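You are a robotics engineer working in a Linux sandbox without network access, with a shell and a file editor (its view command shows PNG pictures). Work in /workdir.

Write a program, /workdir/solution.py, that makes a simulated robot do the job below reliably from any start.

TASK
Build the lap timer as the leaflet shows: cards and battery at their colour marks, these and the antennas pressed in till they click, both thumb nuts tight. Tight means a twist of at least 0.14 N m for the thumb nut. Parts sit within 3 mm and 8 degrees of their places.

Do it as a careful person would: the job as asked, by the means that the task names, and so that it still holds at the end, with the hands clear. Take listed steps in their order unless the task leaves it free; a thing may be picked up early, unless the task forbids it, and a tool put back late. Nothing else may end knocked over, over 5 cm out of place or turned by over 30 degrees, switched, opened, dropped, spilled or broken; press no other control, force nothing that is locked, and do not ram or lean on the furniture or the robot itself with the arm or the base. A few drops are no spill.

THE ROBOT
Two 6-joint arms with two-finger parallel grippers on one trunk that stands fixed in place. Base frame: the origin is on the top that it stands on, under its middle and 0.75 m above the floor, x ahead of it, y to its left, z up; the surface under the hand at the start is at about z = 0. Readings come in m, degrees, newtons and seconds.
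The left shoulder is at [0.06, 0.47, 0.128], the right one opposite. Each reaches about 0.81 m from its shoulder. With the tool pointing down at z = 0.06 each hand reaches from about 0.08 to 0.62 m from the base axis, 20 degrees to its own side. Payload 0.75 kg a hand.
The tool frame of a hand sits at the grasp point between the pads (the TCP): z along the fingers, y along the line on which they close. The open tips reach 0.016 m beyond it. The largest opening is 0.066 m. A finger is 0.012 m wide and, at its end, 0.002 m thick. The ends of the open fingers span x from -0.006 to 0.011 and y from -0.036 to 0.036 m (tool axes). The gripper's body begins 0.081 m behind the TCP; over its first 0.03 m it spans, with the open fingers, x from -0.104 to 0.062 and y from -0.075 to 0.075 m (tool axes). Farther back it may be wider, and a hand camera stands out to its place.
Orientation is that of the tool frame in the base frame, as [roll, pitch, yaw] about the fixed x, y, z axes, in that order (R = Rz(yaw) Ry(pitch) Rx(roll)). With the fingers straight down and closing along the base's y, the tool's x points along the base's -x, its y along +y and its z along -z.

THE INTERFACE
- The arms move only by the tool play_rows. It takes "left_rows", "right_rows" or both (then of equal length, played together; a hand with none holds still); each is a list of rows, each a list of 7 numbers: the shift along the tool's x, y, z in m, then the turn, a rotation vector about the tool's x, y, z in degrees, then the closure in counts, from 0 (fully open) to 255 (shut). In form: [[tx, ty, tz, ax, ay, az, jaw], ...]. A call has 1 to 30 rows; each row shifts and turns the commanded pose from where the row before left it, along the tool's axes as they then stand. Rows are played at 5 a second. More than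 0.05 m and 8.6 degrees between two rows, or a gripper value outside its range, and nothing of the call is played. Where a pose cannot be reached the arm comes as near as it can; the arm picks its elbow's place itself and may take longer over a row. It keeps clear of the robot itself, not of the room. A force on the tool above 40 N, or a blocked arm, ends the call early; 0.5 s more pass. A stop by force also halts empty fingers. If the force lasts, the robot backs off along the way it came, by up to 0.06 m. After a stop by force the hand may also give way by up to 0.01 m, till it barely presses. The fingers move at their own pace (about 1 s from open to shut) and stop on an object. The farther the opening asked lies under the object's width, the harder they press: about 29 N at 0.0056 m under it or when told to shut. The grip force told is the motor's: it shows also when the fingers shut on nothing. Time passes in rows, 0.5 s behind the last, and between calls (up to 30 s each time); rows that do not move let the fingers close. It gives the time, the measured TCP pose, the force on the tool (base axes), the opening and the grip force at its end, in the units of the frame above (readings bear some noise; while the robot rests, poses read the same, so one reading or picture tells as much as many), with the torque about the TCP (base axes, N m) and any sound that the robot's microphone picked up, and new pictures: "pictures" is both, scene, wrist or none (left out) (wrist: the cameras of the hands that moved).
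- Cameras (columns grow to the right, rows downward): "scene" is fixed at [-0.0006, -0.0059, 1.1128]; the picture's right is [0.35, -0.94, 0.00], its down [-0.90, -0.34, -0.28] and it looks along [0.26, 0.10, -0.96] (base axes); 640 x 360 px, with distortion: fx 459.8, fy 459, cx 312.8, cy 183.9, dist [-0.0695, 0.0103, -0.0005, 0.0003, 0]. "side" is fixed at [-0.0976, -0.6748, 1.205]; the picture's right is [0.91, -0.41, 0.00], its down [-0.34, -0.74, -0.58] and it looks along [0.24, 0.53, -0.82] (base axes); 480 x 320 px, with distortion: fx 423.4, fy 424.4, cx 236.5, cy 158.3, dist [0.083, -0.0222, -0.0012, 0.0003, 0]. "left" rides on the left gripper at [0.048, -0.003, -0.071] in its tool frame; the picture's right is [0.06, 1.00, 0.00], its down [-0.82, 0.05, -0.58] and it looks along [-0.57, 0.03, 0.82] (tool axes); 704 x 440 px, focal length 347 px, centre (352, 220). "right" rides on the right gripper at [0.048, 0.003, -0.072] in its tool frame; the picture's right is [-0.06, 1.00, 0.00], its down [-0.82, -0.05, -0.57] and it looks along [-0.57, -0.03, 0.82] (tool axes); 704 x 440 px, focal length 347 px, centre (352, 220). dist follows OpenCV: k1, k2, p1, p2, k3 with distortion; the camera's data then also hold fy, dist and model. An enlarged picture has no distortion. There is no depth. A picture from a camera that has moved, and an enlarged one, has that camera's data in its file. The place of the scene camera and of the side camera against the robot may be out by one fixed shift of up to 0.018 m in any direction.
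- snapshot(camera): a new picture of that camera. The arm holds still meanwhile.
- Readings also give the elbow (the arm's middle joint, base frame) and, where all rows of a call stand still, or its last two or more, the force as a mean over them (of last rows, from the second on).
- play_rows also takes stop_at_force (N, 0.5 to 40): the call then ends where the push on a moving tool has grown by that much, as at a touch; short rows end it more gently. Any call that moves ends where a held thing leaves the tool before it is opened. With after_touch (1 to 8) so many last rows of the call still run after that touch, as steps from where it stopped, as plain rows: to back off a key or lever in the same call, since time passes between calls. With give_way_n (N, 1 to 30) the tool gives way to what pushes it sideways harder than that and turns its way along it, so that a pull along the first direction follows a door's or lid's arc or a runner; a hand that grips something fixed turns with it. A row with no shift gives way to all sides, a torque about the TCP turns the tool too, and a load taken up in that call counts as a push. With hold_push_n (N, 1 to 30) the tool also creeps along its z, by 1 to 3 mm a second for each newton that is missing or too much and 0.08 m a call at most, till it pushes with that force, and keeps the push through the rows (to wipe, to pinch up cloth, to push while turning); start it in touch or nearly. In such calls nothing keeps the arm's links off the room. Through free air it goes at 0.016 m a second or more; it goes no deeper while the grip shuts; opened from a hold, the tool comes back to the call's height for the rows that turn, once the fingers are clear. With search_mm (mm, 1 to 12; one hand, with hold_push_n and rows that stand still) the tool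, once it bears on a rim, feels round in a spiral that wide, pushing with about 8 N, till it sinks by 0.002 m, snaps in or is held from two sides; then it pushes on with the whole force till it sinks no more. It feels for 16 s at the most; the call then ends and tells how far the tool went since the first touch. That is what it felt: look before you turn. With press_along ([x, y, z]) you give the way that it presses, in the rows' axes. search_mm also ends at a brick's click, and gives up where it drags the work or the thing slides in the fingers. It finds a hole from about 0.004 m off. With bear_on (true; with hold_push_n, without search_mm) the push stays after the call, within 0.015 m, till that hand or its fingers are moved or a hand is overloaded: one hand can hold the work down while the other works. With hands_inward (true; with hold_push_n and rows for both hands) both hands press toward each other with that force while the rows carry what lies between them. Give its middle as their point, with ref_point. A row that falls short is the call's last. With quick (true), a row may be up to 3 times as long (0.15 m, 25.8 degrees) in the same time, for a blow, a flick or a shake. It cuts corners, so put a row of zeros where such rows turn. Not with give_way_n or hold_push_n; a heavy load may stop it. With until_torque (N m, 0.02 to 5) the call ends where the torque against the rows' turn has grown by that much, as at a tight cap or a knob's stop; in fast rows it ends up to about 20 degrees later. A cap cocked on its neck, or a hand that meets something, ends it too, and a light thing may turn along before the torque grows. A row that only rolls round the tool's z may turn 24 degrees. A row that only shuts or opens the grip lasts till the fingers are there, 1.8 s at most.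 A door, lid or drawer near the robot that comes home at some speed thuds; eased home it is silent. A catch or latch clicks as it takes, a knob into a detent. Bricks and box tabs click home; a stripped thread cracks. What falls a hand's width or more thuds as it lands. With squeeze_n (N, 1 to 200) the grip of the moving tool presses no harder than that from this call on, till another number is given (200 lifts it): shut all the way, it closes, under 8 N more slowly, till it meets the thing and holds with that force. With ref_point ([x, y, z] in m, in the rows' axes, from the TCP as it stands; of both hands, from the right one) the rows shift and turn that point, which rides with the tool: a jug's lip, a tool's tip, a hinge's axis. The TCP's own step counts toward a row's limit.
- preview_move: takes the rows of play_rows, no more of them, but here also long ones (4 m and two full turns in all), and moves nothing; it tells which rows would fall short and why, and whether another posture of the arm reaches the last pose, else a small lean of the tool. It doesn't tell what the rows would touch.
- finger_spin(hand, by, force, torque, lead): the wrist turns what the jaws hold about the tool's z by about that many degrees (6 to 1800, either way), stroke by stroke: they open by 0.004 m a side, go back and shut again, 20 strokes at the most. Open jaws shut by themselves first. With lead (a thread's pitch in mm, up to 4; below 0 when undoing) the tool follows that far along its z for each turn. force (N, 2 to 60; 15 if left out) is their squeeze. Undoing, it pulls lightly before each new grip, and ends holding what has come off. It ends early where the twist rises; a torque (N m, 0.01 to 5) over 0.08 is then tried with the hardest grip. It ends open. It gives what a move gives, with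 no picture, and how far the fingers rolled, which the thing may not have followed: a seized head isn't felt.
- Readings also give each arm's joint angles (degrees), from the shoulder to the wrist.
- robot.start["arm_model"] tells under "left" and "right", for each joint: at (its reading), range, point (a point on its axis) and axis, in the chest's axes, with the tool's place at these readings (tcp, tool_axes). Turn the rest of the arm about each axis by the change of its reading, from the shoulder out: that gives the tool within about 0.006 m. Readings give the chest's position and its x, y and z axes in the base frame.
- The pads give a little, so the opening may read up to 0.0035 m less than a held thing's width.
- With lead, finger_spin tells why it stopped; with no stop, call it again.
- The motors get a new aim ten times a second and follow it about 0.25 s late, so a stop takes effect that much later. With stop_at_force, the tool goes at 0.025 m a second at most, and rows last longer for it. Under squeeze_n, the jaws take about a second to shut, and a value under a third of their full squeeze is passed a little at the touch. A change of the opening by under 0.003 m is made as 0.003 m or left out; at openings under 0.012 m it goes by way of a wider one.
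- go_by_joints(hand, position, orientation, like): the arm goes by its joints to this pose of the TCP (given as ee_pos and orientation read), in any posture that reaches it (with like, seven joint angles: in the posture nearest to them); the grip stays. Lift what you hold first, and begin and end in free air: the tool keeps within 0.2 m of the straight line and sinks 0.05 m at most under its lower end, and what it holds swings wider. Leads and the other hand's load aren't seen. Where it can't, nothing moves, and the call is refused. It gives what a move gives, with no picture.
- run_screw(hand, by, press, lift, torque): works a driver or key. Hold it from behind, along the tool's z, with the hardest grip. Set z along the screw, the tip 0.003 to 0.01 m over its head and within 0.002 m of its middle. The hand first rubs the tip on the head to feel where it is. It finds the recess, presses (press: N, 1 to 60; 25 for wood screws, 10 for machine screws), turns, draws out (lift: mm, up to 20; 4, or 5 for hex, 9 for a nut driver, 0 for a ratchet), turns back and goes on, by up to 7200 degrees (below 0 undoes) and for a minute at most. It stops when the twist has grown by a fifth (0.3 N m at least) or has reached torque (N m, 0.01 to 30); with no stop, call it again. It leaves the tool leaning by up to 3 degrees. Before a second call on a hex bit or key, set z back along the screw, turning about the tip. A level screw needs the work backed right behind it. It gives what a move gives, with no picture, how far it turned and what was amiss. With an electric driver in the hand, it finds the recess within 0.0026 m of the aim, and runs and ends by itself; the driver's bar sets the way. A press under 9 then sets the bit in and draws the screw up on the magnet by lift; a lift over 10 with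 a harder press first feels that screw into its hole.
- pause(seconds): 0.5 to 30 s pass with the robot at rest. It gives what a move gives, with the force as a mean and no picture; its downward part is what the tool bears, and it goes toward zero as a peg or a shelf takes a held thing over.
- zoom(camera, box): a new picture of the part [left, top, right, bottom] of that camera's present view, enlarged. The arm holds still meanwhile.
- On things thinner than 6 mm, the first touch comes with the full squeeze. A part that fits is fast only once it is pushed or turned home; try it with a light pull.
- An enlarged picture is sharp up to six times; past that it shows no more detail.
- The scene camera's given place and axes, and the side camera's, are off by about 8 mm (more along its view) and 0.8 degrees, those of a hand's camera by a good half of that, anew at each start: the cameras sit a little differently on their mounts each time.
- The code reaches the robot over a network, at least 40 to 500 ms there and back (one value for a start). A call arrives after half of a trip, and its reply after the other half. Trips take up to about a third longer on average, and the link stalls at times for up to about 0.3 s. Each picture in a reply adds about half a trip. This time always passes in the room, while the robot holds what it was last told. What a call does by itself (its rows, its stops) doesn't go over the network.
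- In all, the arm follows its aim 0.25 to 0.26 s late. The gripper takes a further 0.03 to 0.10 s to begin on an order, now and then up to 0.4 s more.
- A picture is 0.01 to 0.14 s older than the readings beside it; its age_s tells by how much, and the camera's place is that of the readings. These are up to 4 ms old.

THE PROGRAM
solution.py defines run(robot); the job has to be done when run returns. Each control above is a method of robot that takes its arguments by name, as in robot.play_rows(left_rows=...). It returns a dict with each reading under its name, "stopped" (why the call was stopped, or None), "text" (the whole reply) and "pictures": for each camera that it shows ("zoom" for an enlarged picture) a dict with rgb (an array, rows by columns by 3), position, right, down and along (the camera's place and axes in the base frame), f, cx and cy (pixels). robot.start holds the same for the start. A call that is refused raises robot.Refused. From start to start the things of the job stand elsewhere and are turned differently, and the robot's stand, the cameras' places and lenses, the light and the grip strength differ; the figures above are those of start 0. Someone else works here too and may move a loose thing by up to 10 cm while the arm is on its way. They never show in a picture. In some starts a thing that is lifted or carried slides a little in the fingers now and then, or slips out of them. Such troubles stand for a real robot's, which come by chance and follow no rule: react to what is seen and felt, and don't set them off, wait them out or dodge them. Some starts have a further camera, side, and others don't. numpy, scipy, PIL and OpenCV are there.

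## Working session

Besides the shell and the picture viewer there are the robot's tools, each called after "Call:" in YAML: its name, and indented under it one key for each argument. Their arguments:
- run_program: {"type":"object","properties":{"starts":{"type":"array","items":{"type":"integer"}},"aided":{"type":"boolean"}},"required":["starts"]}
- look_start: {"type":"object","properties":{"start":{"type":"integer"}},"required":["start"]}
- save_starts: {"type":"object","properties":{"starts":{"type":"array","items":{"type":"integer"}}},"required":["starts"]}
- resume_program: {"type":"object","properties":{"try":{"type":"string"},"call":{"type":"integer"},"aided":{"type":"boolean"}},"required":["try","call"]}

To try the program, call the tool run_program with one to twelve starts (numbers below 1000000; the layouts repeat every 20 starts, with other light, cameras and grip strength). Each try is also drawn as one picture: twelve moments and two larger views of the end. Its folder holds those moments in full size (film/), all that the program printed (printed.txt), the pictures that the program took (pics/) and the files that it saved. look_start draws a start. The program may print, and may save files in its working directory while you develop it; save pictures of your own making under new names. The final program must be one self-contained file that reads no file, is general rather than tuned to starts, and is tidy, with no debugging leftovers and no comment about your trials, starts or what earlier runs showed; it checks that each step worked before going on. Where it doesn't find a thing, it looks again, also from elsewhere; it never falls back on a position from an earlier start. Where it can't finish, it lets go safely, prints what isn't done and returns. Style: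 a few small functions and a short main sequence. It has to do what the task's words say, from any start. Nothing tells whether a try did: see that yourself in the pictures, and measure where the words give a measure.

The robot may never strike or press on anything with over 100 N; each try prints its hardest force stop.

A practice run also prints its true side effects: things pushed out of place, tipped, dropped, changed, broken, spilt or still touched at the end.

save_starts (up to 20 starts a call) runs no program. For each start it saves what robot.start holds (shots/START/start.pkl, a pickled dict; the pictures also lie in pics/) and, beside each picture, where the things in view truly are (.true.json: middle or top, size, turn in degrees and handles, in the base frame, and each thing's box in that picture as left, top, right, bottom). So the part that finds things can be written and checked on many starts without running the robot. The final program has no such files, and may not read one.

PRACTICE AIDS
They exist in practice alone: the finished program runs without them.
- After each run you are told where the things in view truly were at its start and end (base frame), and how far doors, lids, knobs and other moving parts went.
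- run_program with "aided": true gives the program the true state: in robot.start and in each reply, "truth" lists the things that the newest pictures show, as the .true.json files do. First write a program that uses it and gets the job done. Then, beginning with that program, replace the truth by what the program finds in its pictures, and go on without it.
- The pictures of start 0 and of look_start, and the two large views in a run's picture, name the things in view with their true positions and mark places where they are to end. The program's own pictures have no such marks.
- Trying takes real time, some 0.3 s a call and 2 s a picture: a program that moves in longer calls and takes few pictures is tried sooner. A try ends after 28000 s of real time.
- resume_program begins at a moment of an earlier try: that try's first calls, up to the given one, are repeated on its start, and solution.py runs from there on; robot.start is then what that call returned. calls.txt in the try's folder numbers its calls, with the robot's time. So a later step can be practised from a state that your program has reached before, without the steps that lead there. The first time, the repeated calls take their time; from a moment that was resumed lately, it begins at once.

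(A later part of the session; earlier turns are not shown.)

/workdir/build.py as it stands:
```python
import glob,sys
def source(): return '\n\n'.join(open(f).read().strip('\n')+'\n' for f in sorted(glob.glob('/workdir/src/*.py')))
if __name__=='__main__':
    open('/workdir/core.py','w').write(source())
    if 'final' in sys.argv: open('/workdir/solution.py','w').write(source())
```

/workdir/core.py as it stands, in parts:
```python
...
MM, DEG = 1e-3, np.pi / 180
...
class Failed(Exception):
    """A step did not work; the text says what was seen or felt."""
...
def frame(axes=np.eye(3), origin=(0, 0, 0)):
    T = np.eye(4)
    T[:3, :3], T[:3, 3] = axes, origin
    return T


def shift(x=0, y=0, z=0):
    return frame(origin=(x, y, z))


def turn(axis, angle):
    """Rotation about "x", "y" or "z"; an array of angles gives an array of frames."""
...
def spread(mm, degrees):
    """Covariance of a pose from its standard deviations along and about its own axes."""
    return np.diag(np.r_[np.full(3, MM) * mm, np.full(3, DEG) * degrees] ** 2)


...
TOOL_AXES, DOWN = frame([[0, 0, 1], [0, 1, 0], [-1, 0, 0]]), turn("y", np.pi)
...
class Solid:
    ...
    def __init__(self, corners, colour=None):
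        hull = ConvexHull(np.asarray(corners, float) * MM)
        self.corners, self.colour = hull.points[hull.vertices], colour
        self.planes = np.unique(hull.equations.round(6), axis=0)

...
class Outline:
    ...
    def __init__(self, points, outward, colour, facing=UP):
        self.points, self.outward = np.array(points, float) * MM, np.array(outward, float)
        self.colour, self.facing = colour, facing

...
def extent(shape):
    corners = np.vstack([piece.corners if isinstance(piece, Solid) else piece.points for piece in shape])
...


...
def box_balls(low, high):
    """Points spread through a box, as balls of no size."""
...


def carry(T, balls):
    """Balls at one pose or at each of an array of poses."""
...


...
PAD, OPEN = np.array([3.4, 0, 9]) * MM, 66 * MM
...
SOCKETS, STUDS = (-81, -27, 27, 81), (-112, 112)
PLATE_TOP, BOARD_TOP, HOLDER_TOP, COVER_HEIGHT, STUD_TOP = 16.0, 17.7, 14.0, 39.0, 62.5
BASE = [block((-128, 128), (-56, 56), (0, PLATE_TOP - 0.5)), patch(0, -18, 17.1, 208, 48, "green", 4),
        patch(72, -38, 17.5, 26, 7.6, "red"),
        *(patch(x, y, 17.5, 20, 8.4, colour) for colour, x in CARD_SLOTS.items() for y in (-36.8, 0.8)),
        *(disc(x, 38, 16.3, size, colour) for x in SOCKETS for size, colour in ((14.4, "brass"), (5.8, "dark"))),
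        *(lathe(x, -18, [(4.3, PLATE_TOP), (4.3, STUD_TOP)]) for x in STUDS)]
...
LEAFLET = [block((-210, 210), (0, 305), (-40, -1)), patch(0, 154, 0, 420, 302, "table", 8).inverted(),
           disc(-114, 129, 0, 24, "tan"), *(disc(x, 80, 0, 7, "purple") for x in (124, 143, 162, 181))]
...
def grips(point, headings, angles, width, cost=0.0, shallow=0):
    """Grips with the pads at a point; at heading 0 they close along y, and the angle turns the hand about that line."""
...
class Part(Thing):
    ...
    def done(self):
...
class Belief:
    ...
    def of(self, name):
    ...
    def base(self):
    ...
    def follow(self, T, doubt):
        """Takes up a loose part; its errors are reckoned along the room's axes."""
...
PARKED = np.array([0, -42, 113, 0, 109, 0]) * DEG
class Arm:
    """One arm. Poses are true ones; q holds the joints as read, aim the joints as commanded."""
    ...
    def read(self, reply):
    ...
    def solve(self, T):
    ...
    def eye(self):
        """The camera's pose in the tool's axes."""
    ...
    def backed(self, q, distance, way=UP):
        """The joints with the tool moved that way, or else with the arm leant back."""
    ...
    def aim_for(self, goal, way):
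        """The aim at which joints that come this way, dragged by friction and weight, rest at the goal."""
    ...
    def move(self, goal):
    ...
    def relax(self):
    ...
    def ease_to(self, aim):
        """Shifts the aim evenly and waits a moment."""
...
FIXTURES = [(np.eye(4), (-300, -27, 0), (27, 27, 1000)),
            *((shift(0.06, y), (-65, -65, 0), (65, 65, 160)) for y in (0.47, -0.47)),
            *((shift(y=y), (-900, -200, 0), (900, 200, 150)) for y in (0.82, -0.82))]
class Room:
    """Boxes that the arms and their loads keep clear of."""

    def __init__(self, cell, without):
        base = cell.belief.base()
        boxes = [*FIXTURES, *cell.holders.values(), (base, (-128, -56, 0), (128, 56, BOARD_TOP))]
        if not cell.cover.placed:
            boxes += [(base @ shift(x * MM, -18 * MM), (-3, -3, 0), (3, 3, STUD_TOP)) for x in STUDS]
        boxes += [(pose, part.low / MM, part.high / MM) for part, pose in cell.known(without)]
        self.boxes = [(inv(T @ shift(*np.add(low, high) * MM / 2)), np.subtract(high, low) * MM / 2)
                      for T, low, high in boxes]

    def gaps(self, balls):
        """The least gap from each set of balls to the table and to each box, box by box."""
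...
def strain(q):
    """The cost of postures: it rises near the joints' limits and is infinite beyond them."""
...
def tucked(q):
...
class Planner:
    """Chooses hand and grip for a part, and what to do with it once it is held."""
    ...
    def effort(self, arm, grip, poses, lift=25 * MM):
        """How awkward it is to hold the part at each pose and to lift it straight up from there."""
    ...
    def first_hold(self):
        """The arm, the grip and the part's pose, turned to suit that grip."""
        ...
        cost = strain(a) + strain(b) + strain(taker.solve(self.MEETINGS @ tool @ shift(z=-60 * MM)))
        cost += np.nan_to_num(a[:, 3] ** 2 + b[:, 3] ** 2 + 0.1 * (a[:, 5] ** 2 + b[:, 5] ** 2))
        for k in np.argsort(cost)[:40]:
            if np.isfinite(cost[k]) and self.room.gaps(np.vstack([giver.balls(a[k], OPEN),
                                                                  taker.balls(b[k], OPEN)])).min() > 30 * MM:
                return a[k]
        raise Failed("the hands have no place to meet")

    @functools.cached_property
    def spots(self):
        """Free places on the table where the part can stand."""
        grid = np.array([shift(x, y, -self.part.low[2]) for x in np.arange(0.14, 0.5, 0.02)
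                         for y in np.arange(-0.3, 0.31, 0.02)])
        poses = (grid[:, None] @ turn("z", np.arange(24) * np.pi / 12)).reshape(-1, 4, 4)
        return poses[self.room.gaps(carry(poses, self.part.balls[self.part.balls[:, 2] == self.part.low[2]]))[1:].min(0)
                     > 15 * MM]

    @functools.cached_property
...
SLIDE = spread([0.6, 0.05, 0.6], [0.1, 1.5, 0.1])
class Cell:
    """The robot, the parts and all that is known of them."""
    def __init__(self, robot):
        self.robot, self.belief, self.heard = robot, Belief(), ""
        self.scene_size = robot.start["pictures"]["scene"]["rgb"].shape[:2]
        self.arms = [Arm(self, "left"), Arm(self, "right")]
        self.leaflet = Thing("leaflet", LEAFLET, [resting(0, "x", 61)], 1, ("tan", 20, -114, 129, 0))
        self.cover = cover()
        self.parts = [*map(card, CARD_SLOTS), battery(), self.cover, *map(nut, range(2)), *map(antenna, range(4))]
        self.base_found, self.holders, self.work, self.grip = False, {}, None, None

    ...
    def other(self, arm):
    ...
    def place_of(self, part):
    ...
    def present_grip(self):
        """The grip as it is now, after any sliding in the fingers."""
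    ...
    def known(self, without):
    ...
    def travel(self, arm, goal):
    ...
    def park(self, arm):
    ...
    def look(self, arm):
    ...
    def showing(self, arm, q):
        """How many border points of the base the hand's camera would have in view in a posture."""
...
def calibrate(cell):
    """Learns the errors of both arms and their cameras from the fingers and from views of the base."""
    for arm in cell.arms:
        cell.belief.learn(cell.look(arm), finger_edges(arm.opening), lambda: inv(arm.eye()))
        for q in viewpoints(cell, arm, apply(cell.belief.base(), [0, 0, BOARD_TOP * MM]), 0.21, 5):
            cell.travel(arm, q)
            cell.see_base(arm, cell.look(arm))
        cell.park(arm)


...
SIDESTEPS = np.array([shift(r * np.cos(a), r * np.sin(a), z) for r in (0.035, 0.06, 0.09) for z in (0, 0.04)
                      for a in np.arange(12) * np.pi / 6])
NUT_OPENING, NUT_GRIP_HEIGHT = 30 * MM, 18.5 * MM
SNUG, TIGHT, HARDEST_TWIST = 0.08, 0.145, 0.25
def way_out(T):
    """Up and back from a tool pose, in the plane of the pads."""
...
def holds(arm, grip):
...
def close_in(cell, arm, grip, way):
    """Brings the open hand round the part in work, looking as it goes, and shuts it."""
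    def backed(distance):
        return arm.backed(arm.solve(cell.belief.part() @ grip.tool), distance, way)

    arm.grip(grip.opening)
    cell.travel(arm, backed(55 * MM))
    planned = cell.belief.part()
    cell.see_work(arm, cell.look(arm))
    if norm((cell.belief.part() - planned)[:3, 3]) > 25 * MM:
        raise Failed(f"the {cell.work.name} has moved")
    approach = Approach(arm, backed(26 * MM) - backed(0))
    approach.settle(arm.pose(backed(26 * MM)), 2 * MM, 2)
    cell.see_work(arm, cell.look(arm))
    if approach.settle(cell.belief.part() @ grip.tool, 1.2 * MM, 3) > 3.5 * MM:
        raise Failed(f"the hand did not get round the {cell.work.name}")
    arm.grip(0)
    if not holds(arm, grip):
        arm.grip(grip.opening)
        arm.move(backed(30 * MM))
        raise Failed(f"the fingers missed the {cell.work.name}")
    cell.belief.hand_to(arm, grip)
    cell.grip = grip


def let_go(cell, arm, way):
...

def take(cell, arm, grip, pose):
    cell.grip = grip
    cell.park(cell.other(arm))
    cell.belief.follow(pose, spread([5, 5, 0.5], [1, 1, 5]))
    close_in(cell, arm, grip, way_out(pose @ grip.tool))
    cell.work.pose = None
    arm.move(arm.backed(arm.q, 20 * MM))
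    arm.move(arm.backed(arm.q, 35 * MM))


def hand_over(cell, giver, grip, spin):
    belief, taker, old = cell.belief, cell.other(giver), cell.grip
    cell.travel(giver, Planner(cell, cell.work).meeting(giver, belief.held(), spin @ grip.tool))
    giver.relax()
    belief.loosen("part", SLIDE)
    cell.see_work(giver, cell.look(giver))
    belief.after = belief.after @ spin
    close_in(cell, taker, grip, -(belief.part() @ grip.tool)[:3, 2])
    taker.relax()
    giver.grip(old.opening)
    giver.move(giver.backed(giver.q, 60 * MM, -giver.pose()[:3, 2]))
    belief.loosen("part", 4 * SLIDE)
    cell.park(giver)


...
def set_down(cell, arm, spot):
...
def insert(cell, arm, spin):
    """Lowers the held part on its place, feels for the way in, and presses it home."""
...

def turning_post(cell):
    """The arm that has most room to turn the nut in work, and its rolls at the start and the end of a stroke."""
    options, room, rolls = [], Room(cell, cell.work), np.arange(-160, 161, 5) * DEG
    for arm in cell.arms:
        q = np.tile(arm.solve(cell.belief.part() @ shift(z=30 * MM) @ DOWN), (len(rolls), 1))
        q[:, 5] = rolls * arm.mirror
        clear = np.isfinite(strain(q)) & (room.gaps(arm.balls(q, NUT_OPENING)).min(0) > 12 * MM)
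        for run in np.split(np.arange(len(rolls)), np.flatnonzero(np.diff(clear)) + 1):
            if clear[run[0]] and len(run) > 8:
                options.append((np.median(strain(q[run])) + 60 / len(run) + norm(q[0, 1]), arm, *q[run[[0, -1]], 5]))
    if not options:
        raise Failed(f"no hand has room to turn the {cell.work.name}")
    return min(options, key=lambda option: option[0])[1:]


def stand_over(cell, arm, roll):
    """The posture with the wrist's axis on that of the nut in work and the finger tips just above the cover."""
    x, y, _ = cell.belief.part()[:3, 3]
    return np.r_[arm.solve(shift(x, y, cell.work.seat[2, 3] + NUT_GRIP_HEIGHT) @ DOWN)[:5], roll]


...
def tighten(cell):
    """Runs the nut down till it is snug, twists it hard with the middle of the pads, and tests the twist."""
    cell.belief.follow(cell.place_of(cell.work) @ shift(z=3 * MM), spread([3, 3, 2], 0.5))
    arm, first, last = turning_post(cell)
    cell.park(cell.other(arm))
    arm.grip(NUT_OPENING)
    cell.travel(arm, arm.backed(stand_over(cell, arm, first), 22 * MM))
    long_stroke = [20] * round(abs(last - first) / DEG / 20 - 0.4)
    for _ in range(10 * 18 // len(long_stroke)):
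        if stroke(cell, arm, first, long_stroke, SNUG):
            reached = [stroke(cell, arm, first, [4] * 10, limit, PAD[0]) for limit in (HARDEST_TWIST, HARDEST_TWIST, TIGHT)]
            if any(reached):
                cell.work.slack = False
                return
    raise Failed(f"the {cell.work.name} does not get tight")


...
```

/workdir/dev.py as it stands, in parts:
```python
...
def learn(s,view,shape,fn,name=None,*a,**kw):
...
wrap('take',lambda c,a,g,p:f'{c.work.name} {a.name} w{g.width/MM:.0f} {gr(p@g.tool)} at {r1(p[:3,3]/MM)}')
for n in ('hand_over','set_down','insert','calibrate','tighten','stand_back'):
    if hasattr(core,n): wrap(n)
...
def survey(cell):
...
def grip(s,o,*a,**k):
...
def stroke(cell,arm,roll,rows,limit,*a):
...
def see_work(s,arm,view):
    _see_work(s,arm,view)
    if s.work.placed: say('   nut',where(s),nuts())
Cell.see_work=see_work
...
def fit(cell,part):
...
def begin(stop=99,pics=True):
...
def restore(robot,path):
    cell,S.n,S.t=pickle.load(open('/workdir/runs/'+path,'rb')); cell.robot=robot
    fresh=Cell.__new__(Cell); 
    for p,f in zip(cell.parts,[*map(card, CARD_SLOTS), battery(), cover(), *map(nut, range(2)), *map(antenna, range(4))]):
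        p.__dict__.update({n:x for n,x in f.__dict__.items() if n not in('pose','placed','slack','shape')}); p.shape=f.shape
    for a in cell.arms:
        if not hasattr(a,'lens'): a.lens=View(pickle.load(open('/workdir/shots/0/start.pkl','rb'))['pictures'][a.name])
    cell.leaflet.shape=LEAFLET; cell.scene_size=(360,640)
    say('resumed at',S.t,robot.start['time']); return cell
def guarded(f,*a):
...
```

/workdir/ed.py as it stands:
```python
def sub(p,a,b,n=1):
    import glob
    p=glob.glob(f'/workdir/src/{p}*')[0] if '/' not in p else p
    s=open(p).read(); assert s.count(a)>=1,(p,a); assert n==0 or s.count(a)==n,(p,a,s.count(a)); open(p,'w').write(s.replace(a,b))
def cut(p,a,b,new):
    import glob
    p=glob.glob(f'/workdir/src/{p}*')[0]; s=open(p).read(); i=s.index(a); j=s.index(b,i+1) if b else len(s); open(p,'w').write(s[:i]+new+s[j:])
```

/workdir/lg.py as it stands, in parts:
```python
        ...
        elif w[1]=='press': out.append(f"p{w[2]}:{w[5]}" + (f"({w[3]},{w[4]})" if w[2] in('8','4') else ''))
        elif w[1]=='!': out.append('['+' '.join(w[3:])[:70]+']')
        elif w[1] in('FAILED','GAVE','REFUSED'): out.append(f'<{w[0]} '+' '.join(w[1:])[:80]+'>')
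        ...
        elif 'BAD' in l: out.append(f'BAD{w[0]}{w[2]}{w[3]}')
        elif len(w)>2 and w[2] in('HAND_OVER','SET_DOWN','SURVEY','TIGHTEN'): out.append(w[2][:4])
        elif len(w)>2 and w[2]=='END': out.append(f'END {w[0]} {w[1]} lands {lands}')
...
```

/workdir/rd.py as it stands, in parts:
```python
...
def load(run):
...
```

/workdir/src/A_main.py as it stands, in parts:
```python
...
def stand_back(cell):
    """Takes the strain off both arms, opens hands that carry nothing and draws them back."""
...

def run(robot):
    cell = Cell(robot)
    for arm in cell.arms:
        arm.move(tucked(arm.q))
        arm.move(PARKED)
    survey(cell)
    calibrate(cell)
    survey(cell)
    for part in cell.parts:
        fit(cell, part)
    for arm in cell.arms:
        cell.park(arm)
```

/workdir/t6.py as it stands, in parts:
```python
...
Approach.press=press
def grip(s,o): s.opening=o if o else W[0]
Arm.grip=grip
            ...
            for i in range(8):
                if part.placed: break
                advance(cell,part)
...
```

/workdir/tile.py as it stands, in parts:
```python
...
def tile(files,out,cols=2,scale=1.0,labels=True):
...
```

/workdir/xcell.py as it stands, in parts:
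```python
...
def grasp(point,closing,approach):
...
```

```bash
cd /workdir && grep -v "land\|shut" runs/027_start0/log.txt | cut -c1-170 | sed 's/; the commanded pose is now the measured one//'
```

```text
 695 resumed at 930.4 930.4
 699    see part 60/66   1.7 -8.1 -2.1 -0.0 -0.1 -0.0 | res 0.4 -0.7 -1.9 -0.0 -0.1 -0.0
 699    nut 1.4 -7.3 -0.2 tilt 0.0 [([0.341, 0.018, 0.031], -91.0), ([0.32, -0.093, 0.062], 43.0), ([0.324, 0.131, 0.061], -89.0)]
 706    twist Tz 0.27 w 0.0185 29.5 nut at 5.6 0.1 18.2
 709   stroke 0.25 turned 39 of 40 False
 711    see part 64/68   0.4 -0.8 -2.5 0.1 -0.2 -0.1 | res 0.4 -0.8 -2.0 0.1 -0.2 -0.1
 711    nut 1.4 -7.4 -0.7 tilt 0.0 [([0.341, 0.018, 0.031], -91.0), ([0.32, -0.093, 0.062], 41.0), ([0.324, 0.131, 0.061], -89.0)]
 718    twist Tz 0.26 w 0.0185 28.8 nut at 5.4 0.2 18.9
 721   stroke 0.25 turned 39 of 40 False
 723    see part 61/66   0.2 -0.8 -2.4 0.1 -0.2 -0.0 | res 0.4 -0.7 -2.0 0.1 -0.2 -0.0
 723    nut 1.2 -7.5 -1.2 tilt 0.1 [([0.341, 0.018, 0.031], -91.0), ([0.32, -0.093, 0.062], 40.0), ([0.324, 0.131, 0.061], -89.0)]
 738    twist Tz 0.16 w 0.0185 29.3 nut at 5.7 -0.1 18.4
 741   stroke 0.25 turned 40 of 40 False
 743    see part 63/68   0.8 -0.4 -1.6 -0.1 -0.0 -0.0 | res 0.2 -0.5 -1.2 -0.1 -0.0 -0.0
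 743    nut 1.8 -7.4 -1.5 tilt 0.1 [([0.341, 0.018, 0.031], -91.0), ([0.32, -0.093, 0.062], 38.0), ([0.324, 0.131, 0.061], -89.0)]
 754    twist Tz 0.24 w 0.0185 29.1 nut at 5.6 0.7 19.5
 757   stroke 0.25 turned 40 of 40 False
 759    see part 62/68   -0.0 -0.8 -1.5 0.0 -0.1 0.0 | res 0.2 -0.4 -1.2 0.0 -0.1 0.0
 759    nut 1.5 -7.8 -1.8 tilt 0.1 [([0.341, 0.018, 0.031], -91.0), ([0.32, -0.093, 0.062], 37.0), ([0.324, 0.131, 0.061], -89.0)]
 766    twist Tz 0.19 w 0.0185 28.9 nut at 6.6 0.3 19.6
 769   stroke 0.25 turned 40 of 40 False
 771    see part 62/68   0.2 -0.4 -1.1 -0.1 -0.2 0.0 | res 0.2 -0.3 -0.9 -0.1 -0.2 0.0
 771    nut 1.6 -7.9 -2.1 tilt 0.1 [([0.341, 0.018, 0.031], -91.0), ([0.32, -0.093, 0.062], 35.0), ([0.324, 0.131, 0.061], -89.0)]
 782    twist Tz 0.21 w 0.0185 29.0 nut at 6.3 0.5 20.4
 785   stroke 0.25 turned 40 of 40 False
 786    see part 66/75   -0.4 -0.1 -1.2 -0.6 -1.1 0.1 | res -0.1 -0.5 -1.6 -0.6 -1.0 0.1
 786    nut 1.6 -7.6 -1.7 tilt 0.2 [([0.341, 0.018, 0.031], -91.0), ([0.32, -0.093, 0.062], 31.0), ([0.324, 0.131, 0.061], -89.0)]
 794    see part 58/67   1.4 -2.0 -1.0 -0.2 0.3 -0.0 | res -0.3 -0.1 -0.8 -0.1 0.3 -0.0
 794    nut 1.7 -1.9 -0.2 tilt 0.0 [([0.341, 0.018, 0.031], -91.0), ([0.32, -0.093, 0.062], 31.0), ([0.324, 0.131, 0.061], -89.0)]
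 800    twist Tz 0.2 w 0.0188 28.6 nut at 4.4 -0.3 17.9
 803   stroke 0.25 turned 39 of 40 False
 805    see part 58/67   -0.7 -0.1 -1.9 -0.3 0.2 -0.0 | res -0.6 -0.2 -1.6 -0.3 0.2 -0.0
 805    nut 1.5 -1.8 -0.5 tilt 0.1 [([0.341, 0.018, 0.031], -91.0), ([0.32, -0.093, 0.062], 31.0), ([0.324, 0.131, 0.061], -89.0)]
 812    twist Tz 0.25 w 0.0188 29.1 nut at 4.3 -0.5 18.5
 815   stroke 0.25 turned 39 of 40 False
 816    see part 67/68   -0.5 -0.2 -1.5 0.7 0.3 -0.0 | res -0.3 0.1 -0.9 0.6 0.3 -0.0
 816    nut 1.3 -2.0 -1.0 tilt 0.1 [([0.341, 0.018, 0.031], -91.0), ([0.32, -0.093, 0.062], 31.0), ([0.324, 0.131, 0.061], -90.0)]
 816 t1072 CHECKPOINT 8
 816 t1072 TAKE antenna 1 right w18 tilt30 at 336.5 -351.8 14.0
 822    see part 86/88   -3.0 0.8 0.7 -0.3 -0.0 -0.0 | res -0.5 0.0 0.8 -0.1 -0.0 -0.0
 827    see part 150/153   -0.3 0.2 0.7 -0.1 0.2 -0.5 | res -0.4 0.0 0.7 -0.0 0.1 -0.0
 833 t1092 INSERT 
 838    see cover 117/118   2.9 -3.8 -0.7 -0.0 -0.1 -1.0 | res 0.7 -1.0 -0.5 0.1 -0.0 -0.3
 838    see base 84/93   0.3 -1.1 -0.8 -0.1 -0.0 -0.1 | res -0.2 -0.1 -0.7 -0.0 0.0 -0.0
 840    see part 156/180   -0.4 0.1 0.6 -0.0 0.1 -0.0 | res -0.4 0.0 0.5 -0.1 0.0 -0.0
 853    press 8 1.1 -0.7 0.3 tilt 0.4 F -1.4 -2.5 7.9
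 854   ! play_rows  snap
 854    press 12 1.8 -0.8 -0.7 tilt 0.7 F -1.5 -2.5 10.7
 857 t1119 CHECKPOINT 9
 857 t1119 TAKE antenna 2 right w18 tilt15 at 338.9 -303.8 14.0
 862    see part 98/116   2.4 1.3 1.0 -0.0 0.2 -0.1 | res -0.4 0.0 1.0 -0.0 0.1 -0.0
 866    see part 119/144   -0.2 -0.2 0.6 0.0 0.1 0.3 | res -0.2 -0.0 0.6 0.0 0.1 0.0
 872 t1136 INSERT 
 877    see part 114/156  J1 -0.6 0.3 0.5 0.3 0.5 -0.0 | res -0.2 0.1 0.5 0.1 0.1 -0.0
 877    see cover 126/128   0.3 0.1 -0.0 -0.2 -0.1 -0.4 | res 0.1 0.0 -0.1 -0.1 -0.1 -0.1
 877    see base 53/53   -0.2 -0.4 -0.0 0.0 0.0 0.1 | res -0.0 -0.1 -0.0 0.0 -0.0 0.0
 894    press 8 1.7 -1.5 0.6 tilt 0.8 F -5.5 -8.6 7.0
 895   ! play_rows  snap
 895    press 12 -0.1 -1.0 -0.4 tilt 0.5 F 3.9 4.2 13.4
 898 t1164 CHECKPOINT 10
 898 t1164 TAKE antenna 3 right w18 tilt0 at 343.7 -207.9 14.0
 903    see part 80/87   2.0 -1.7 0.1 0.1 0.0 -0.0 | res -0.0 -0.0 0.1 0.0 0.0 -0.0
 907    see part 103/112   -0.1 -0.1 0.5 -0.0 -0.0 0.4 | res -0.1 -0.0 0.4 -0.0 -0.0 0.0
 913 t1180 INSERT 
 915    see cover 101/128   -0.2 -0.9 0.8 -0.1 0.0 -0.3 | res -0.0 -0.2 0.8 -0.0 0.0 -0.1
 915    see base 96/96   -0.1 -0.9 -0.2 0.0 -0.0 -0.1 | res -0.0 -0.1 -0.2 0.0 -0.0 -0.0
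 919    see part 83/120  J0 -0.2 -0.1 -0.9 -0.0 0.5 -0.0 | res 0.3 -0.0 -0.9 0.0 0.0 -0.0
 935    press 8 0.9 -0.2 0.9 tilt 0.3 F -2.2 -4.1 6.0
 936    press 12 1.0 -0.1 0.8 tilt 0.5 F -1.1 -3.5 10.8
 937    press 16 1.0 -0.2 0.7 tilt 0.5 F -0.7 -2.1 14.8
 938   ! play_rows  snap
 938    press 20 0.8 -0.3 -0.4 tilt 0.3 F -2.9 -6.1 17.0
 941 t1212 CHECKPOINT 11
 941 t1212 TAKE antenna 4 right w18 tilt0 at 341.3 -255.8 14.0
 945    see part 84/88   3.9 -2.6 0.2 0.0 0.0 0.0 | res -0.0 -0.0 0.2 0.0 0.0 0.0
 950    see part 105/112   -0.1 -0.0 0.5 0.0 0.0 0.6 | res -0.1 0.0 0.5 0.0 0.0 0.0
 956 t1228 INSERT 
 959    see cover 124/124   0.5 0.8 0.7 -0.2 -0.1 -0.1 | res 0.2 0.6 0.7 -0.2 -0.1 -0.0
 959    see base 61/62   -0.3 -0.1 0.2 0.0 -0.0 -0.2 | res -0.0 0.1 0.2 0.0 -0.0 -0.0
 961    see part 85/123  J1 -0.6 -0.1 0.0 -0.1 0.7 -0.0 | res -0.0 -0.1 0.0 -0.0 0.1 -0.0
 977    press 8 1.1 -0.2 1.0 tilt 0.3 F 2.5 3.3 9.3
 978   ! play_rows  snap
 978    press 12 1.0 -0.5 -0.1 tilt 0.4 F 0.9 1.4 10.8
 983 t1260 END
```

```bash
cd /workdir
python3 - <<'E'
from ed import *
cut('9','    long_stroke = [20]','    raise Failed(f"the {cell.work.name} does not get tight")','''    long, short = [20] * round(abs(last - first) / DEG / 20 - 0.4), [4] * 10
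    for _ in range(11 * 18 // len(long)):
        if stroke(cell, arm, first, long, SNUG) and stroke(cell, arm, first, short, TIGHT, PAD[0]):
            for _ in range(3):
                stroke(cell, arm, first, short, HARDEST_TWIST, PAD[0])
            cell.work.slack = False
            return
''')
sub('9','"""Runs the nut down till it is snug, twists it hard with the middle of the pads, and tests the twist."""','"""Runs the nut down till it is snug, twists it with the middle of the pads till it is tight, and adds a margin."""')
cut('6','    @functools.cached_property\n    def spots','    @functools.cached_property\n    def from_spots','''    def free_spots(self, axes):
        """Free places on the table for the part, tilted like these axes and turned any way."""
        balls = carry(frame(axes), self.part.balls)
        grid = np.array([shift(x, y, -balls[:, 2].min()) for x in np.arange(0.14, 0.5, 0.02)
                         for y in np.arange(-0.3, 0.31, 0.02)])
        poses = (grid[:, None] @ turn("z", np.arange(24) * np.pi / 12)).reshape(-1, 4, 4)
        lower = balls[balls[:, 2] < balls[:, 2].min() + 15 * MM]
        return poses[self.room.gaps(carry(poses, lower))[1:].min(0) > 15 * MM] @ frame(axes)

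    @functools.cached_property
    def spots(self):
        return self.free_spots(np.eye(3))

''')
cut('A','def run(robot):',None,'''def give_up(cell):
    """Lays what is still held on a free place of the table."""
    stand_back(cell)
    arm = cell.belief.carrier
    if arm:
        planner = Planner(cell, cell.work)
        spots = planner.free_spots(cell.belief.part()[:3, :3])
        set_down(cell, arm, spots[planner.effort(arm, cell.present_grip(), spots).argmin()])


def attempt(step, *arguments):
    try:
        step(*arguments)
    except Failed as trouble:
        print(trouble)
        return False
    return True


def build(cell):
    for arm in cell.arms:
        arm.move(tucked(arm.q))
        arm.move(PARKED)
    if not any(attempt(calibrate, cell) for _ in range(3)):
        raise Failed("the arms could not take their bearings")
    survey(cell)
    for part in cell.parts:
        fit(cell, part)


def run(robot):
    cell = Cell(robot)
    if not attempt(build, cell):
        attempt(give_up, cell)
        print("Not done:", ", ".join(part.name for part in cell.parts if not part.done()))
    for arm in cell.arms:
        attempt(cell.park, arm)
''')
sub('8','''views of the base."""
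    for arm in cell.arms:
        cell.belief.learn(cell.look(arm), finger''','''views of the base."""
    survey(cell)
    for arm in cell.arms:
        cell.belief.learn(cell.look(arm), finger''')
E
python3 build.py; sed -n '/^def fit/,$p' src/A_main.py
cat > devrun.py <<'E'
import sys; sys.path.insert(0,'/workdir')
import dev,core
def run(robot):
    dev.begin(); dev.guarded(core.run,robot)
E
cp devrun.py solution.py
python3 - <<'E'
import re
s=open('/workdir/t6.py').read()
s=s.replace("def grip(s,o): s.opening","def grip(s,o,*a): s.opening")
s=s.replace("W=[0]\nfor k","""def tighten_(cell):
    cell.belief.follow(cell.place_of(cell.work),spread(1,1)); arm,a,b=turning_post(cell); LOG.append(f'T{arm.name[0]}{abs(a-b)/DEG:.0f}')
    cell.park(cell.other(arm)); arm.grip(NUT_OPENING); cell.travel(arm, arm.backed(stand_over(cell, arm, a), 22 * MM)); arm.q=arm.backed(stand_over(cell, arm, a+np.sign(b-a)*40*DEG), 22 * MM); cell.work.slack=False
core.tighten=tighten_
su=core.size_up
def size_up_(cell,arm,q):
    n=cell.showing(arm,q)
    if n<=40:
        sb=Cell.see_base; Cell.see_base=lambda c,a,v: LOG.append(f'P{c.showing(a,a.q)}'); su(cell,arm,q); Cell.see_base=sb
    else: su(cell,arm,q)
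core.size_up=size_up_
W=[0]
for k""")
s=s.replace("if part.placed: break","if part.done(): break")
s=s.replace("    try:\n        for arm in cell.arms:\n            V=","    for a,f in zip(cell.arms,fresh.arms): a.lens=f.lens\n    try:\n        for arm in cell.arms:\n            V=")
open('/workdir/t6.py','w').write(s)
E
export OMP_NUM_THREADS=1; (timeout 560 python3 t6.py 0 1 2 3 4 5 6 7 8 9 > v/t6a.txt 2>&1 &) ; timeout 560 python3 t6.py 10 11 12 13 14 15 16 17 18 19 > v/t6b.txt 2>&1; sleep 5; cat v/t6a.txt v/t6b.txt
```

```text
def fit(cell, part):
    """Brings one part to its place; after a mishap it looks at everything anew and goes on from there."""
    cell.work, mishaps = part, 0
    while not part.done():
        try:
            if mishaps:
                stand_back(cell)
                survey(cell)
            while not part.done():
                advance(cell, part)
        except Failed as trouble:
            print(f"{part.name}: {trouble}")
            mishaps += 1
            if mishaps > 5:
                raise
            if cell.grip:
                cell.grip.cost += 0.7


def give_up(cell):
    """Lays what is still held on a free place of the table."""
    stand_back(cell)
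    arm = cell.belief.carrier
    if arm:
        planner = Planner(cell, cell.work)
        spots = planner.free_spots(cell.belief.part()[:3, :3])
        set_down(cell, arm, spots[planner.effort(arm, cell.present_grip(), spots).argmin()])


def attempt(step, *arguments):
    try:
        step(*arguments)
    except Failed as trouble:
        print(trouble)
        return False
    return True


def build(cell):
    for arm in cell.arms:
        arm.move(tucked(arm.q))
        arm.move(PARKED)
    if not any(attempt(calibrate, cell) for _ in range(3)):
        raise Failed("the arms could not take their bearings")
    survey(cell)
    for part in cell.parts:
        fit(cell, part)


def run(robot):
    cell = Cell(robot)
    if not attempt(build, cell):
        attempt(give_up, cell)
        print("Not done:", ", ".join(part.name for part in cell.parts if not part.done()))
    for arm in cell.arms:
        attempt(cell.park, arm)
0 33s 333 55 re:Lw34t0 ye:Lw34t0 bl:Lw34t0 or:Lw34t0 ba:Lw44t0Rw22t39c co:Lw58t0P137>t0g16 th:Rw20t30P147>t30g-0Tl320 th:Rw20t0P142>t0g1Tr320 an:Rw18t30cP96 an:Rw18t15c an:Rw18t0 an:Rw18t0
1 33s 336 55 re:Lw34t0 ye:Lw34t0 bl:Lw34t15 or:Lw34t15 ba:Lw44t0Rw22t39c co:Lw58t15P205>t15g16 th:Rw20t0>t0g1Tl320 th:Rw20t0P93>t0g1Tr320 an:Rw18t0 an:Rw18t0 an:Rw18t0 an:Rw18t0
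2 35s 331 55 re:Lw34t0 ye:Lw34t0 bl:Lw34t0 or:Lw34t0 ba:Lw44t0Rw22t39 co:Lw58t0P96>t0g16 th:Rw20t0>t0g1Tl320 th:Rw20t0>t0g1Tr320 an:Rw18t0 an:Rw18t0 an:Rw18t0 an:Rw18t0
3 40s 331 55 re:Lw34t0 ye:Lw34t0 bl:Lw34t0 or:Lw34t0 ba:Lw44t0Rw22t39 co:Lw58t0P131>t0g16 th:Rw20t0>t0g1Tl195 th:Rw20t0P71>t0g1Tr320 an:Rw18t15c an:Rw18t15c an:Rw18t15c an:Rw18t15c
4 45s 359 55 re:Rw34t30 ye:Lw9t30 bl:Rw34t30 or:Lw9t15 ba:Lw44t0Rw22t39 co:Lw58t0>t0g19Rw58t0P99>t0g16 th:Rw20t0>t0g1Tr320 th:Rw20t0>t0g1Tr320 an:Rw18t0 an:Rw18t0 an:Rw18t0 an:Rw18t0
5 38s 337 55 re:Lw34t0 ye:Lw34t0 bl:Lw34t0 or:Lw34t0 ba:Lw44t15cRw22t70 co:Lw58t0P144>t0g16 th:Rw20t0>t0g1Tr320 th:Rw20t0P144>t0g1Tr230 an:Rw18t0 an:Rw18t0 an:Rw18t0 an:Rw18t0
6 41s 334 55 re:Lw34t15 ye:Lw34t0 bl:Lw34t0 or:Lw34t0 ba:Lw44t0Rw22t39 co:Lw58t0P128>t0g16 th:Rw20t0>t0g1Tr320 th:Rw20t0>t0g1Tr320 an:Rw18t0 an:Rw18t0 an:Rw18t0 an:Rw18t0
7 35s 326 55 re:Lw34t0 ye:Lw34t0 bl:Lw34t0 or:Lw34t0 ba:Lw44t0Rw22t39 co:Lw58t0P90>t0g16 th:Rw20t0P107>t0g1Tr205 th:Rw20t0>t0g1Tr320 an:Rw18t0 an:Rw18t0 an:Rw18t0 an:Rw18t0
8 34s 328 55 re:Lw34t0 ye:Lw34t15 bl:Lw34t0 or:Lw34t0 ba:Lw44t0Rw22t39c co:Lw58t0P120>t0g16 th:Rw20t0P138>t0g1Tr200 th:Rw20t15P144>t15g-0Tl320 an:Rw18t0 an:Rw18t0 an:Rw18t0 an:Rw18t15c
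9 35s 346 55 re:Lw34t0 ye:Lw34t15 bl:Lw34t15 or:Lw34t30 ba:Lw44t0Rw22t39c co:Lw58t15P214>t15g16 th:Rw20t0>t0g1Tr320 th:Rw20t15P144>t15g-0Tr320 an:Rw18t0 an:Rw18t0 an:Rw18t0 an:Rw18t0
10 34s 327 55 re:Lw34t0 ye:Lw34t0 bl:Lw34t0 or:Lw34t0 ba:Lw44t0Rw22t39 co:Lw58t0P131>t0g16 th:Rw20t0>t0g1Tr320 th:Rw20t0>t0g1Tr180 an:Rw18t0 an:Rw18t0 an:Rw18t0 an:Rw18t0
11 35s 326 55 re:Lw34t0 ye:Lw34t15 bl:Lw34t15 or:Lw9t15 ba:Lw44t0Rw22t39c co:Lw58t15P60>t15g16 th:Rw20t0P141>t0g1Tr320 th:Rw20t0>t0g1Tr320 an:Rw18t0 an:Rw18t0 an:Rw18t0 an:Rw18t15c
12 37s 349 55 re:Rw34t30c ye:Lw9t30 bl:Lw9t15c or:Lw9t15c ba:Rw44t45c co:Lw58t0>t0g19Rw58t0P127>t0g16 th:Rw20t0>t0g1Tr320 th:Rw20t15>t15g-0Tr320 an:Rw18t0 an:Rw18t0 an:Rw18t0 an:Rw18t0P62
13 34s 334 55 re:Lw34t0 ye:Lw34t0 bl:Lw34t0 or:Lw34t0 ba:Lw44t0Rw22t39c co:Lw58t0P144>t0g16 th:Rw20t0>t0g1Tl320 th:Rw20t15>t15g-0FAIL(no hand has room to turn the thumb nut 2) an:Rw18t0 an:Rw18t0 an:Rw18t0 an:Rw18t0
14 34s 338 55 re:Rw34t30c ye:Lw34t30c bl:Lw34t15c or:Lw34t15c ba:Lw44t0Rw22t39 co:Lw58t15cP134>t15g16 th:Rw20t0>t0g1Tr320 th:Rw20t0>t0g1Tr320 an:Rw18t0 an:Rw18t0 an:Rw18t0 an:Rw18t0
15 36s 323 55 re:Lw34t0 ye:Lw34t0 bl:Lw34t15 or:Lw9t15 ba:Lw44t0Rw22t39c co:Lw58t15P53>t15g16 th:Rw20t0>t0g1Tr320 th:Rw20t0>t0g1Tr320 an:Rw18t0 an:Rw18t0 an:Rw18t0 an:Rw18t0
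16 37s 337 55 re:Lw34t15 ye:Lw34t0 bl:Lw34t0 or:Lw34t0 ba:Lw44t0Rw22t39c co:Lw58t0P126>t0g16 th:Rw20t0>t0g1Tr320 th:Rw20t0>t0g1Tl320 an:Rw18t0 an:Rw18t0 an:Rw18t0 an:Rw18t0
17 40s 317 55 re:Lw34t0 ye:Lw34t0 bl:Lw34t0 or:Lw34t0 ba:Lw44t0 co:Lw58t0P132>t0g16 th:Rw20t0P48>t0g1Tl320 th:Rw20t0P55>t0g1Tr320 an:Rw18t15c an:Rw18t15c an:Rw18t15c an:Rw18t15c
18 36s 335 55 re:Lw34t0 ye:Lw34t0 bl:Lw34t0 or:Lw34t15 ba:Lw44t15Rw22t54c co:Lw58t15P117>t15g16 th:Rw20t0>t0g1Tl320 th:Rw20t0P141>t0g1Tr320 an:Rw18t0 an:Rw18t0 an:Rw18t0 an:Rw18t0
19 45s 357 55 re:Lw9t15 ye:Lw9t15c bl:Lw9t15c or:Lw9t15c ba:Lw44t0Rw22t39 co:Lw58t0>t0g19Rw58t0P122>t0g16 th:Rw20t0P185>t0g1Tr320 th:Rw20t30>t30g-0Tr320 an:Rw18t0 an:Rw18t0 an:Rw18t0 an:Rw18t0
```

```bash
cd /workdir && cat > t7.py <<'E'
from offline import *
import core
for k in range(20):
    cell=pickle.load(open(f'v/cell{k}.pk','rb'))
    for p in cell.parts[:8]: p.placed=True
    out=[]
    for n in (6,7):
        cell.work=cell.parts[n]; P=cell.place_of(cell.work); cell.belief.follow(P,spread(1,1)); room=Room(cell,cell.work)
        s=f'({P[0,3]/MM:.0f},{P[1,3]/MM:.0f})'
        for arm in cell.arms:
            d=norm((P-arm.shoulder)[:2,3])/MM
            if d<640:
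                q=np.tile(arm.solve(P@shift(z=30*MM)@DOWN),(65,1)); q[:,5]=np.arange(-160,161,5)*DEG
                g=room.gaps(arm.balls(q,NUT_OPENING)).min(0)
                s+=f' {arm.name[0]}{d:.0f} q{(q[0,[1,2,4]]/DEG).round()} gap{np.nan_to_num(g.max())/MM:.0f}'
        out.append(s)
    print(k,' | '.join(out))
E
python3 t7.py
```

```text
0 (328,132) l431 q[18. 93. 69.] gap14 | (328,-92) l623 q[nan nan nan] gap0 r463 q[24. 84. 72.] gap14
1 (328,32) l514 q[34. 67. 79.] gap14 r569 q[50. 37. 92.] gap14 | (328,-192) r386 q[ 11. 104.  65.] gap14
2 (186,22) l465 q[25. 83. 72.] gap14 r508 q[33. 69. 78.] gap14 | (367,-109) r474 q[26. 80. 73.] gap14
3 (117,79) l395 q[ 12. 102.  66.] gap14 r552 q[44. 49. 87.] gap14 | (323,-8) l546 q[43. 52. 85.] gap14 r531 q[39. 59. 82.] gap14
4 (425,-132) r497 q[31. 73. 77.] gap14 | (201,-120) l607 q[nan nan nan] gap0 r377 q[  9. 107.  64.] gap14
5 (369,-21) l580 q[56. 27. 97.] gap14 r545 q[42. 53. 85.] gap14 | (145,-13) l491 q[30. 75. 76.] gap14 r464 q[24. 83. 72.] gap14
6 (400,-31) l606 q[nan nan nan] gap0 r555 q[45. 47. 88.] gap14 | (177,-51) l534 q[39. 58. 83.] gap14 r435 q[19. 92. 69.] gap14
7 (124,-13) l488 q[29. 76. 75.] gap14 r461 q[24. 84. 72.] gap14 | (340,-75) l613 q[nan nan nan] gap0 r484 q[28. 77. 75.] gap14
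8 (124,-31) l505 q[32. 70. 78.] gap14 r444 q[21. 89. 70.] gap14 | (333,49) l502 q[32. 71. 77.] gap14 r587 q[nan nan nan] gap0
9 (278,-18) l534 q[39. 58. 83.] gap14 r502 q[32. 71. 77.] gap14 | (278,-242) r316 q[ -1. 120.  61.] gap14
10 (312,-31) l560 q[47. 44. 89.] gap14 r507 q[33. 69. 78.] gap14 | (100,-103) l575 q[53. 32. 95.] gap14 r369 q[  8. 109.  64.] gap14
11 (220,-75) l568 q[50. 38. 92.] gap14 r426 q[17. 94. 68.] gap14 | (442,-48) r569 q[50. 37. 92.] gap14
12 (316,-137) r420 q[16. 96. 68.] gap14 | (93,-153) l624 q[nan nan nan] gap0 r319 q[ -1. 120.  61.] gap14
13 (313,22) l515 q[35. 66. 79.] gap14 r553 q[45. 48. 87.] gap14 | (89,26) l445 q[21. 89. 70.] gap1 r497 q[31. 73. 76.] gap-0
14 (167,-261) r234 q[-16. 136.  60.] gap14 | (159,-37) l517 q[35. 65. 80.] gap14 r444 q[21. 89. 70.] gap14
15 (191,-66) l552 q[44. 49. 87.] gap14 r424 q[17. 95. 68.] gap14 | (411,-105) r506 q[33. 69. 78.] gap14
16 (395,-67) l633 q[nan nan nan] gap0 r524 q[37. 62. 81.] gap14 | (192,28) l462 q[24. 84. 72.] gap14 r515 q[35. 66. 79.] gap14
17 (190,77) l414 q[15. 98. 67.] gap14 r563 q[48. 42. 90.] gap14 | (396,-10) l586 q[nan nan nan] gap0 r569 q[50. 37. 92.] gap14
18 (317,47) l495 q[30. 73. 76.] gap14 r577 q[54. 30. 96.] gap14 | (301,-176) r380 q[ 10. 106.  65.] gap14
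19 (424,-53) l637 q[nan nan nan] gap0 r553 q[45. 48. 87.] gap14 | (208,-114) l603 q[nan nan nan] gap0 r385 q[ 10. 105.  65.] gap14
```

```bash
cd /workdir && python3 - <<'E'
from ed import *
cut('9','def turning_post(','def stand_over(','''def turning_post(cell, seat):
    """The cost, the arm and its rolls at the start and end of a stroke, for the arm with most room to turn a nut."""
    options, room, rolls = [(np.inf, None, 0, 0)], Room(cell, cell.work), np.arange(-160, 161, 5) * DEG
    for arm in cell.arms:
        q = np.tile(arm.solve(seat @ shift(z=30 * MM) @ DOWN), (len(rolls), 1))
        q[:, 5] = rolls * arm.mirror
        clear = np.isfinite(strain(q)) & (room.gaps(arm.balls(q, NUT_OPENING)).min(0) > 12 * MM)
        for run in np.split(np.arange(len(rolls)), np.flatnonzero(np.diff(clear)) + 1):
            if clear[run[0]] and len(run) > 20:
                options.append((np.median(strain(q[run])) + 60 / len(run) + norm(q[0, 1]), arm, *q[run[[0, -1]], 5]))
    return min(options, key=lambda option: option[0])


def make_room(cell):
    """Slides the base a little way by its cover, so that a hand gets room to turn the nut in work."""
    nut, cover, base = cell.work, cell.cover, cell.belief.base()
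    others, plate = Room(cell, None, with_base=False), box_balls(*extent(BASE[:1]))
    steps = [step for step in SIDESTEPS[:12] if others.gaps(carry(step @ base, plate))[1:].min() > 5 * MM]
    costs = [turning_post(cell, step @ base @ nut.seat)[0] for step in steps]
    if cell.base_slid or np.isinf(min(costs, default=np.inf)):
        raise Failed(f"no hand has room to turn the {nut.name}")
    cell.work, cover.pose = cover, base @ cover.seat
    arm, grip, pose = Planner(cell, cover).first_hold()
    grasp(cell, arm, grip, pose)
    cell.belief.follow(pose, SLIDE)
    cell.work, cell.base_slid, goal = nut, True, arm.solve(steps[np.argmin(costs)] @ arm.pose())
    arm.relax()
    arm.ease_to(arm.aim_for(goal, goal - arm.q))
    let_go(cell, arm, way_out(arm.pose()))
    survey(cell)


''')
cut('9','def take(','def hand_over(','''def grasp(cell, arm, grip, pose):
    cell.grip = grip
    cell.park(cell.other(arm))
    cell.belief.follow(pose, spread([5, 5, 0.5], [1, 1, 5]))
    close_in(cell, arm, grip, way_out(pose @ grip.tool))
    cell.work.pose = None


def take(cell, arm, grip, pose):
    grasp(cell, arm, grip, pose)
    arm.move(arm.backed(arm.q, 20 * MM))
    arm.move(arm.backed(arm.q, 35 * MM))


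''')
sub('9','''    cell.belief.follow(cell.place_of(cell.work) @ shift(z=3 * MM), spread([3, 3, 2], 0.5))
    arm, first, last = turning_post(cell)
''','''    _, arm, first, last = turning_post(cell, cell.place_of(cell.work))
    if not arm:
        return make_room(cell)
    cell.belief.follow(cell.place_of(cell.work) @ shift(z=3 * MM), spread([3, 3, 2], 0.5))
''')
sub('9','''    arm.grip(0)
    if not holds(arm, cell.grip):
        raise Failed(f"the fingers missed the {cell.work.name}")
    stop''','''    arm.grip(0)
    if not holds(arm, cell.work.grips[0]):
        raise Failed(f"the fingers missed the {cell.work.name}")
    stop''')
cut('6','    def __init__(self, cell, without):','        self.boxes = [','''    def __init__(self, cell, without, with_base=True):
        base = cell.belief.base()
        boxes = [*FIXTURES, *cell.holders.values()]
        boxes += [(pose, part.low / MM, part.high / MM) for part, pose in cell.known(without)
                  if with_base or not part.placed]
        if with_base:
            boxes += [(base, (-128, -56, 0), (128, 56, BOARD_TOP))]
        if not cell.cover.placed:
            boxes += [(base @ shift(x * MM, -18 * MM), (-3, -3, 0), (3, 3, STUD_TOP)) for x in STUDS]
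''')
sub('7','self.base_found, self.holders, self.work, self.grip = False, {}, None, None','self.base_found, self.base_slid, self.holders, self.work, self.grip = False, False, {}, None, None')
sub('A','''    cell.work, mishaps = part, 0
    while not part.done():
        try:
''','''    mishaps = 0
    while not part.done():
        cell.work = part
        try:
''')
sub('/workdir/dev.py',"'tighten','stand_back')","'tighten','stand_back','make_room','give_up')")
sub('/workdir/dev.py',"cell.leaflet.shape=LEAFLET;","cell.base_slid=getattr(cell,'base_slid',False); cell.leaflet.shape=LEAFLET;")
sub('/workdir/dev.py',"if s.work.placed: say","if s.work.placed and s.work.slack: say")
sub('/workdir/t6.py',"arm,a,b=turning_post(cell); LOG","_,arm,a,b=turning_post(cell,cell.place_of(cell.work))\n    if not arm: LOG.append('SLIDE'); return make_room(cell)\n    LOG")
sub('/workdir/t6.py',"core.tighten=tighten_\n","""core.tighten=tighten_
def ease(s,aim):
    d=(s.pose(aim)-s.pose())[:2,3]; LOG.append(str((d/MM).round())); s.cell.belief.of('base')[:2]+=d; s.q=s.aim=aim
Arm.ease_to=ease; core.survey=lambda c:[c.park(a) for a in c.arms]
""")
sub('/workdir/t6.py',"    for a,f in zip(cell.arms,fresh.arms)","    cell.base_slid=False\n    for a,f in zip(cell.arms,fresh.arms)")
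sub('/workdir/lg.py',"'SURVEY','TIGHTEN')","'SURVEY','TIGHTEN','MAKE_ROOM','GIVE_UP')")
sub('/workdir/lg.py',"        elif w[1]=='!':","""        elif w[1]=='stroke':
            if w[-1]=='True' or w[2]!='0.08': out.append(f"s{w[2][1:]}:{w[4]}{w[-1][0]}")
            else: out.append('.')
        elif w[1]=='!' and 'torque grew' in l: pass
        elif w[1]=='!' and w[-1]=='snap' and len(w)==4: out.append('SNAP')
        elif w[1]=='!':""")
E
python3 build.py; python3 t6.py 13
```

```text
13 35s 348 55 re:Lw34t0 ye:Lw34t0 bl:Lw34t0 or:Lw34t0 ba:Lw44t0Rw22t39c co:Lw58t0P144>t0g16 th:Rw20t0>t0g1Tl320 th:Rw20t15>t15g-0SLIDELw58t0[30. 18.]Tl195 an:Rw18t0 an:Rw18t0 an:Rw18t0 an:Rw18t0
```

```bash
cd /workdir && cp devrun.py solution.py && mkdir -p keep && cp core.py keep/core_028.py
```

```text
(no output)
```

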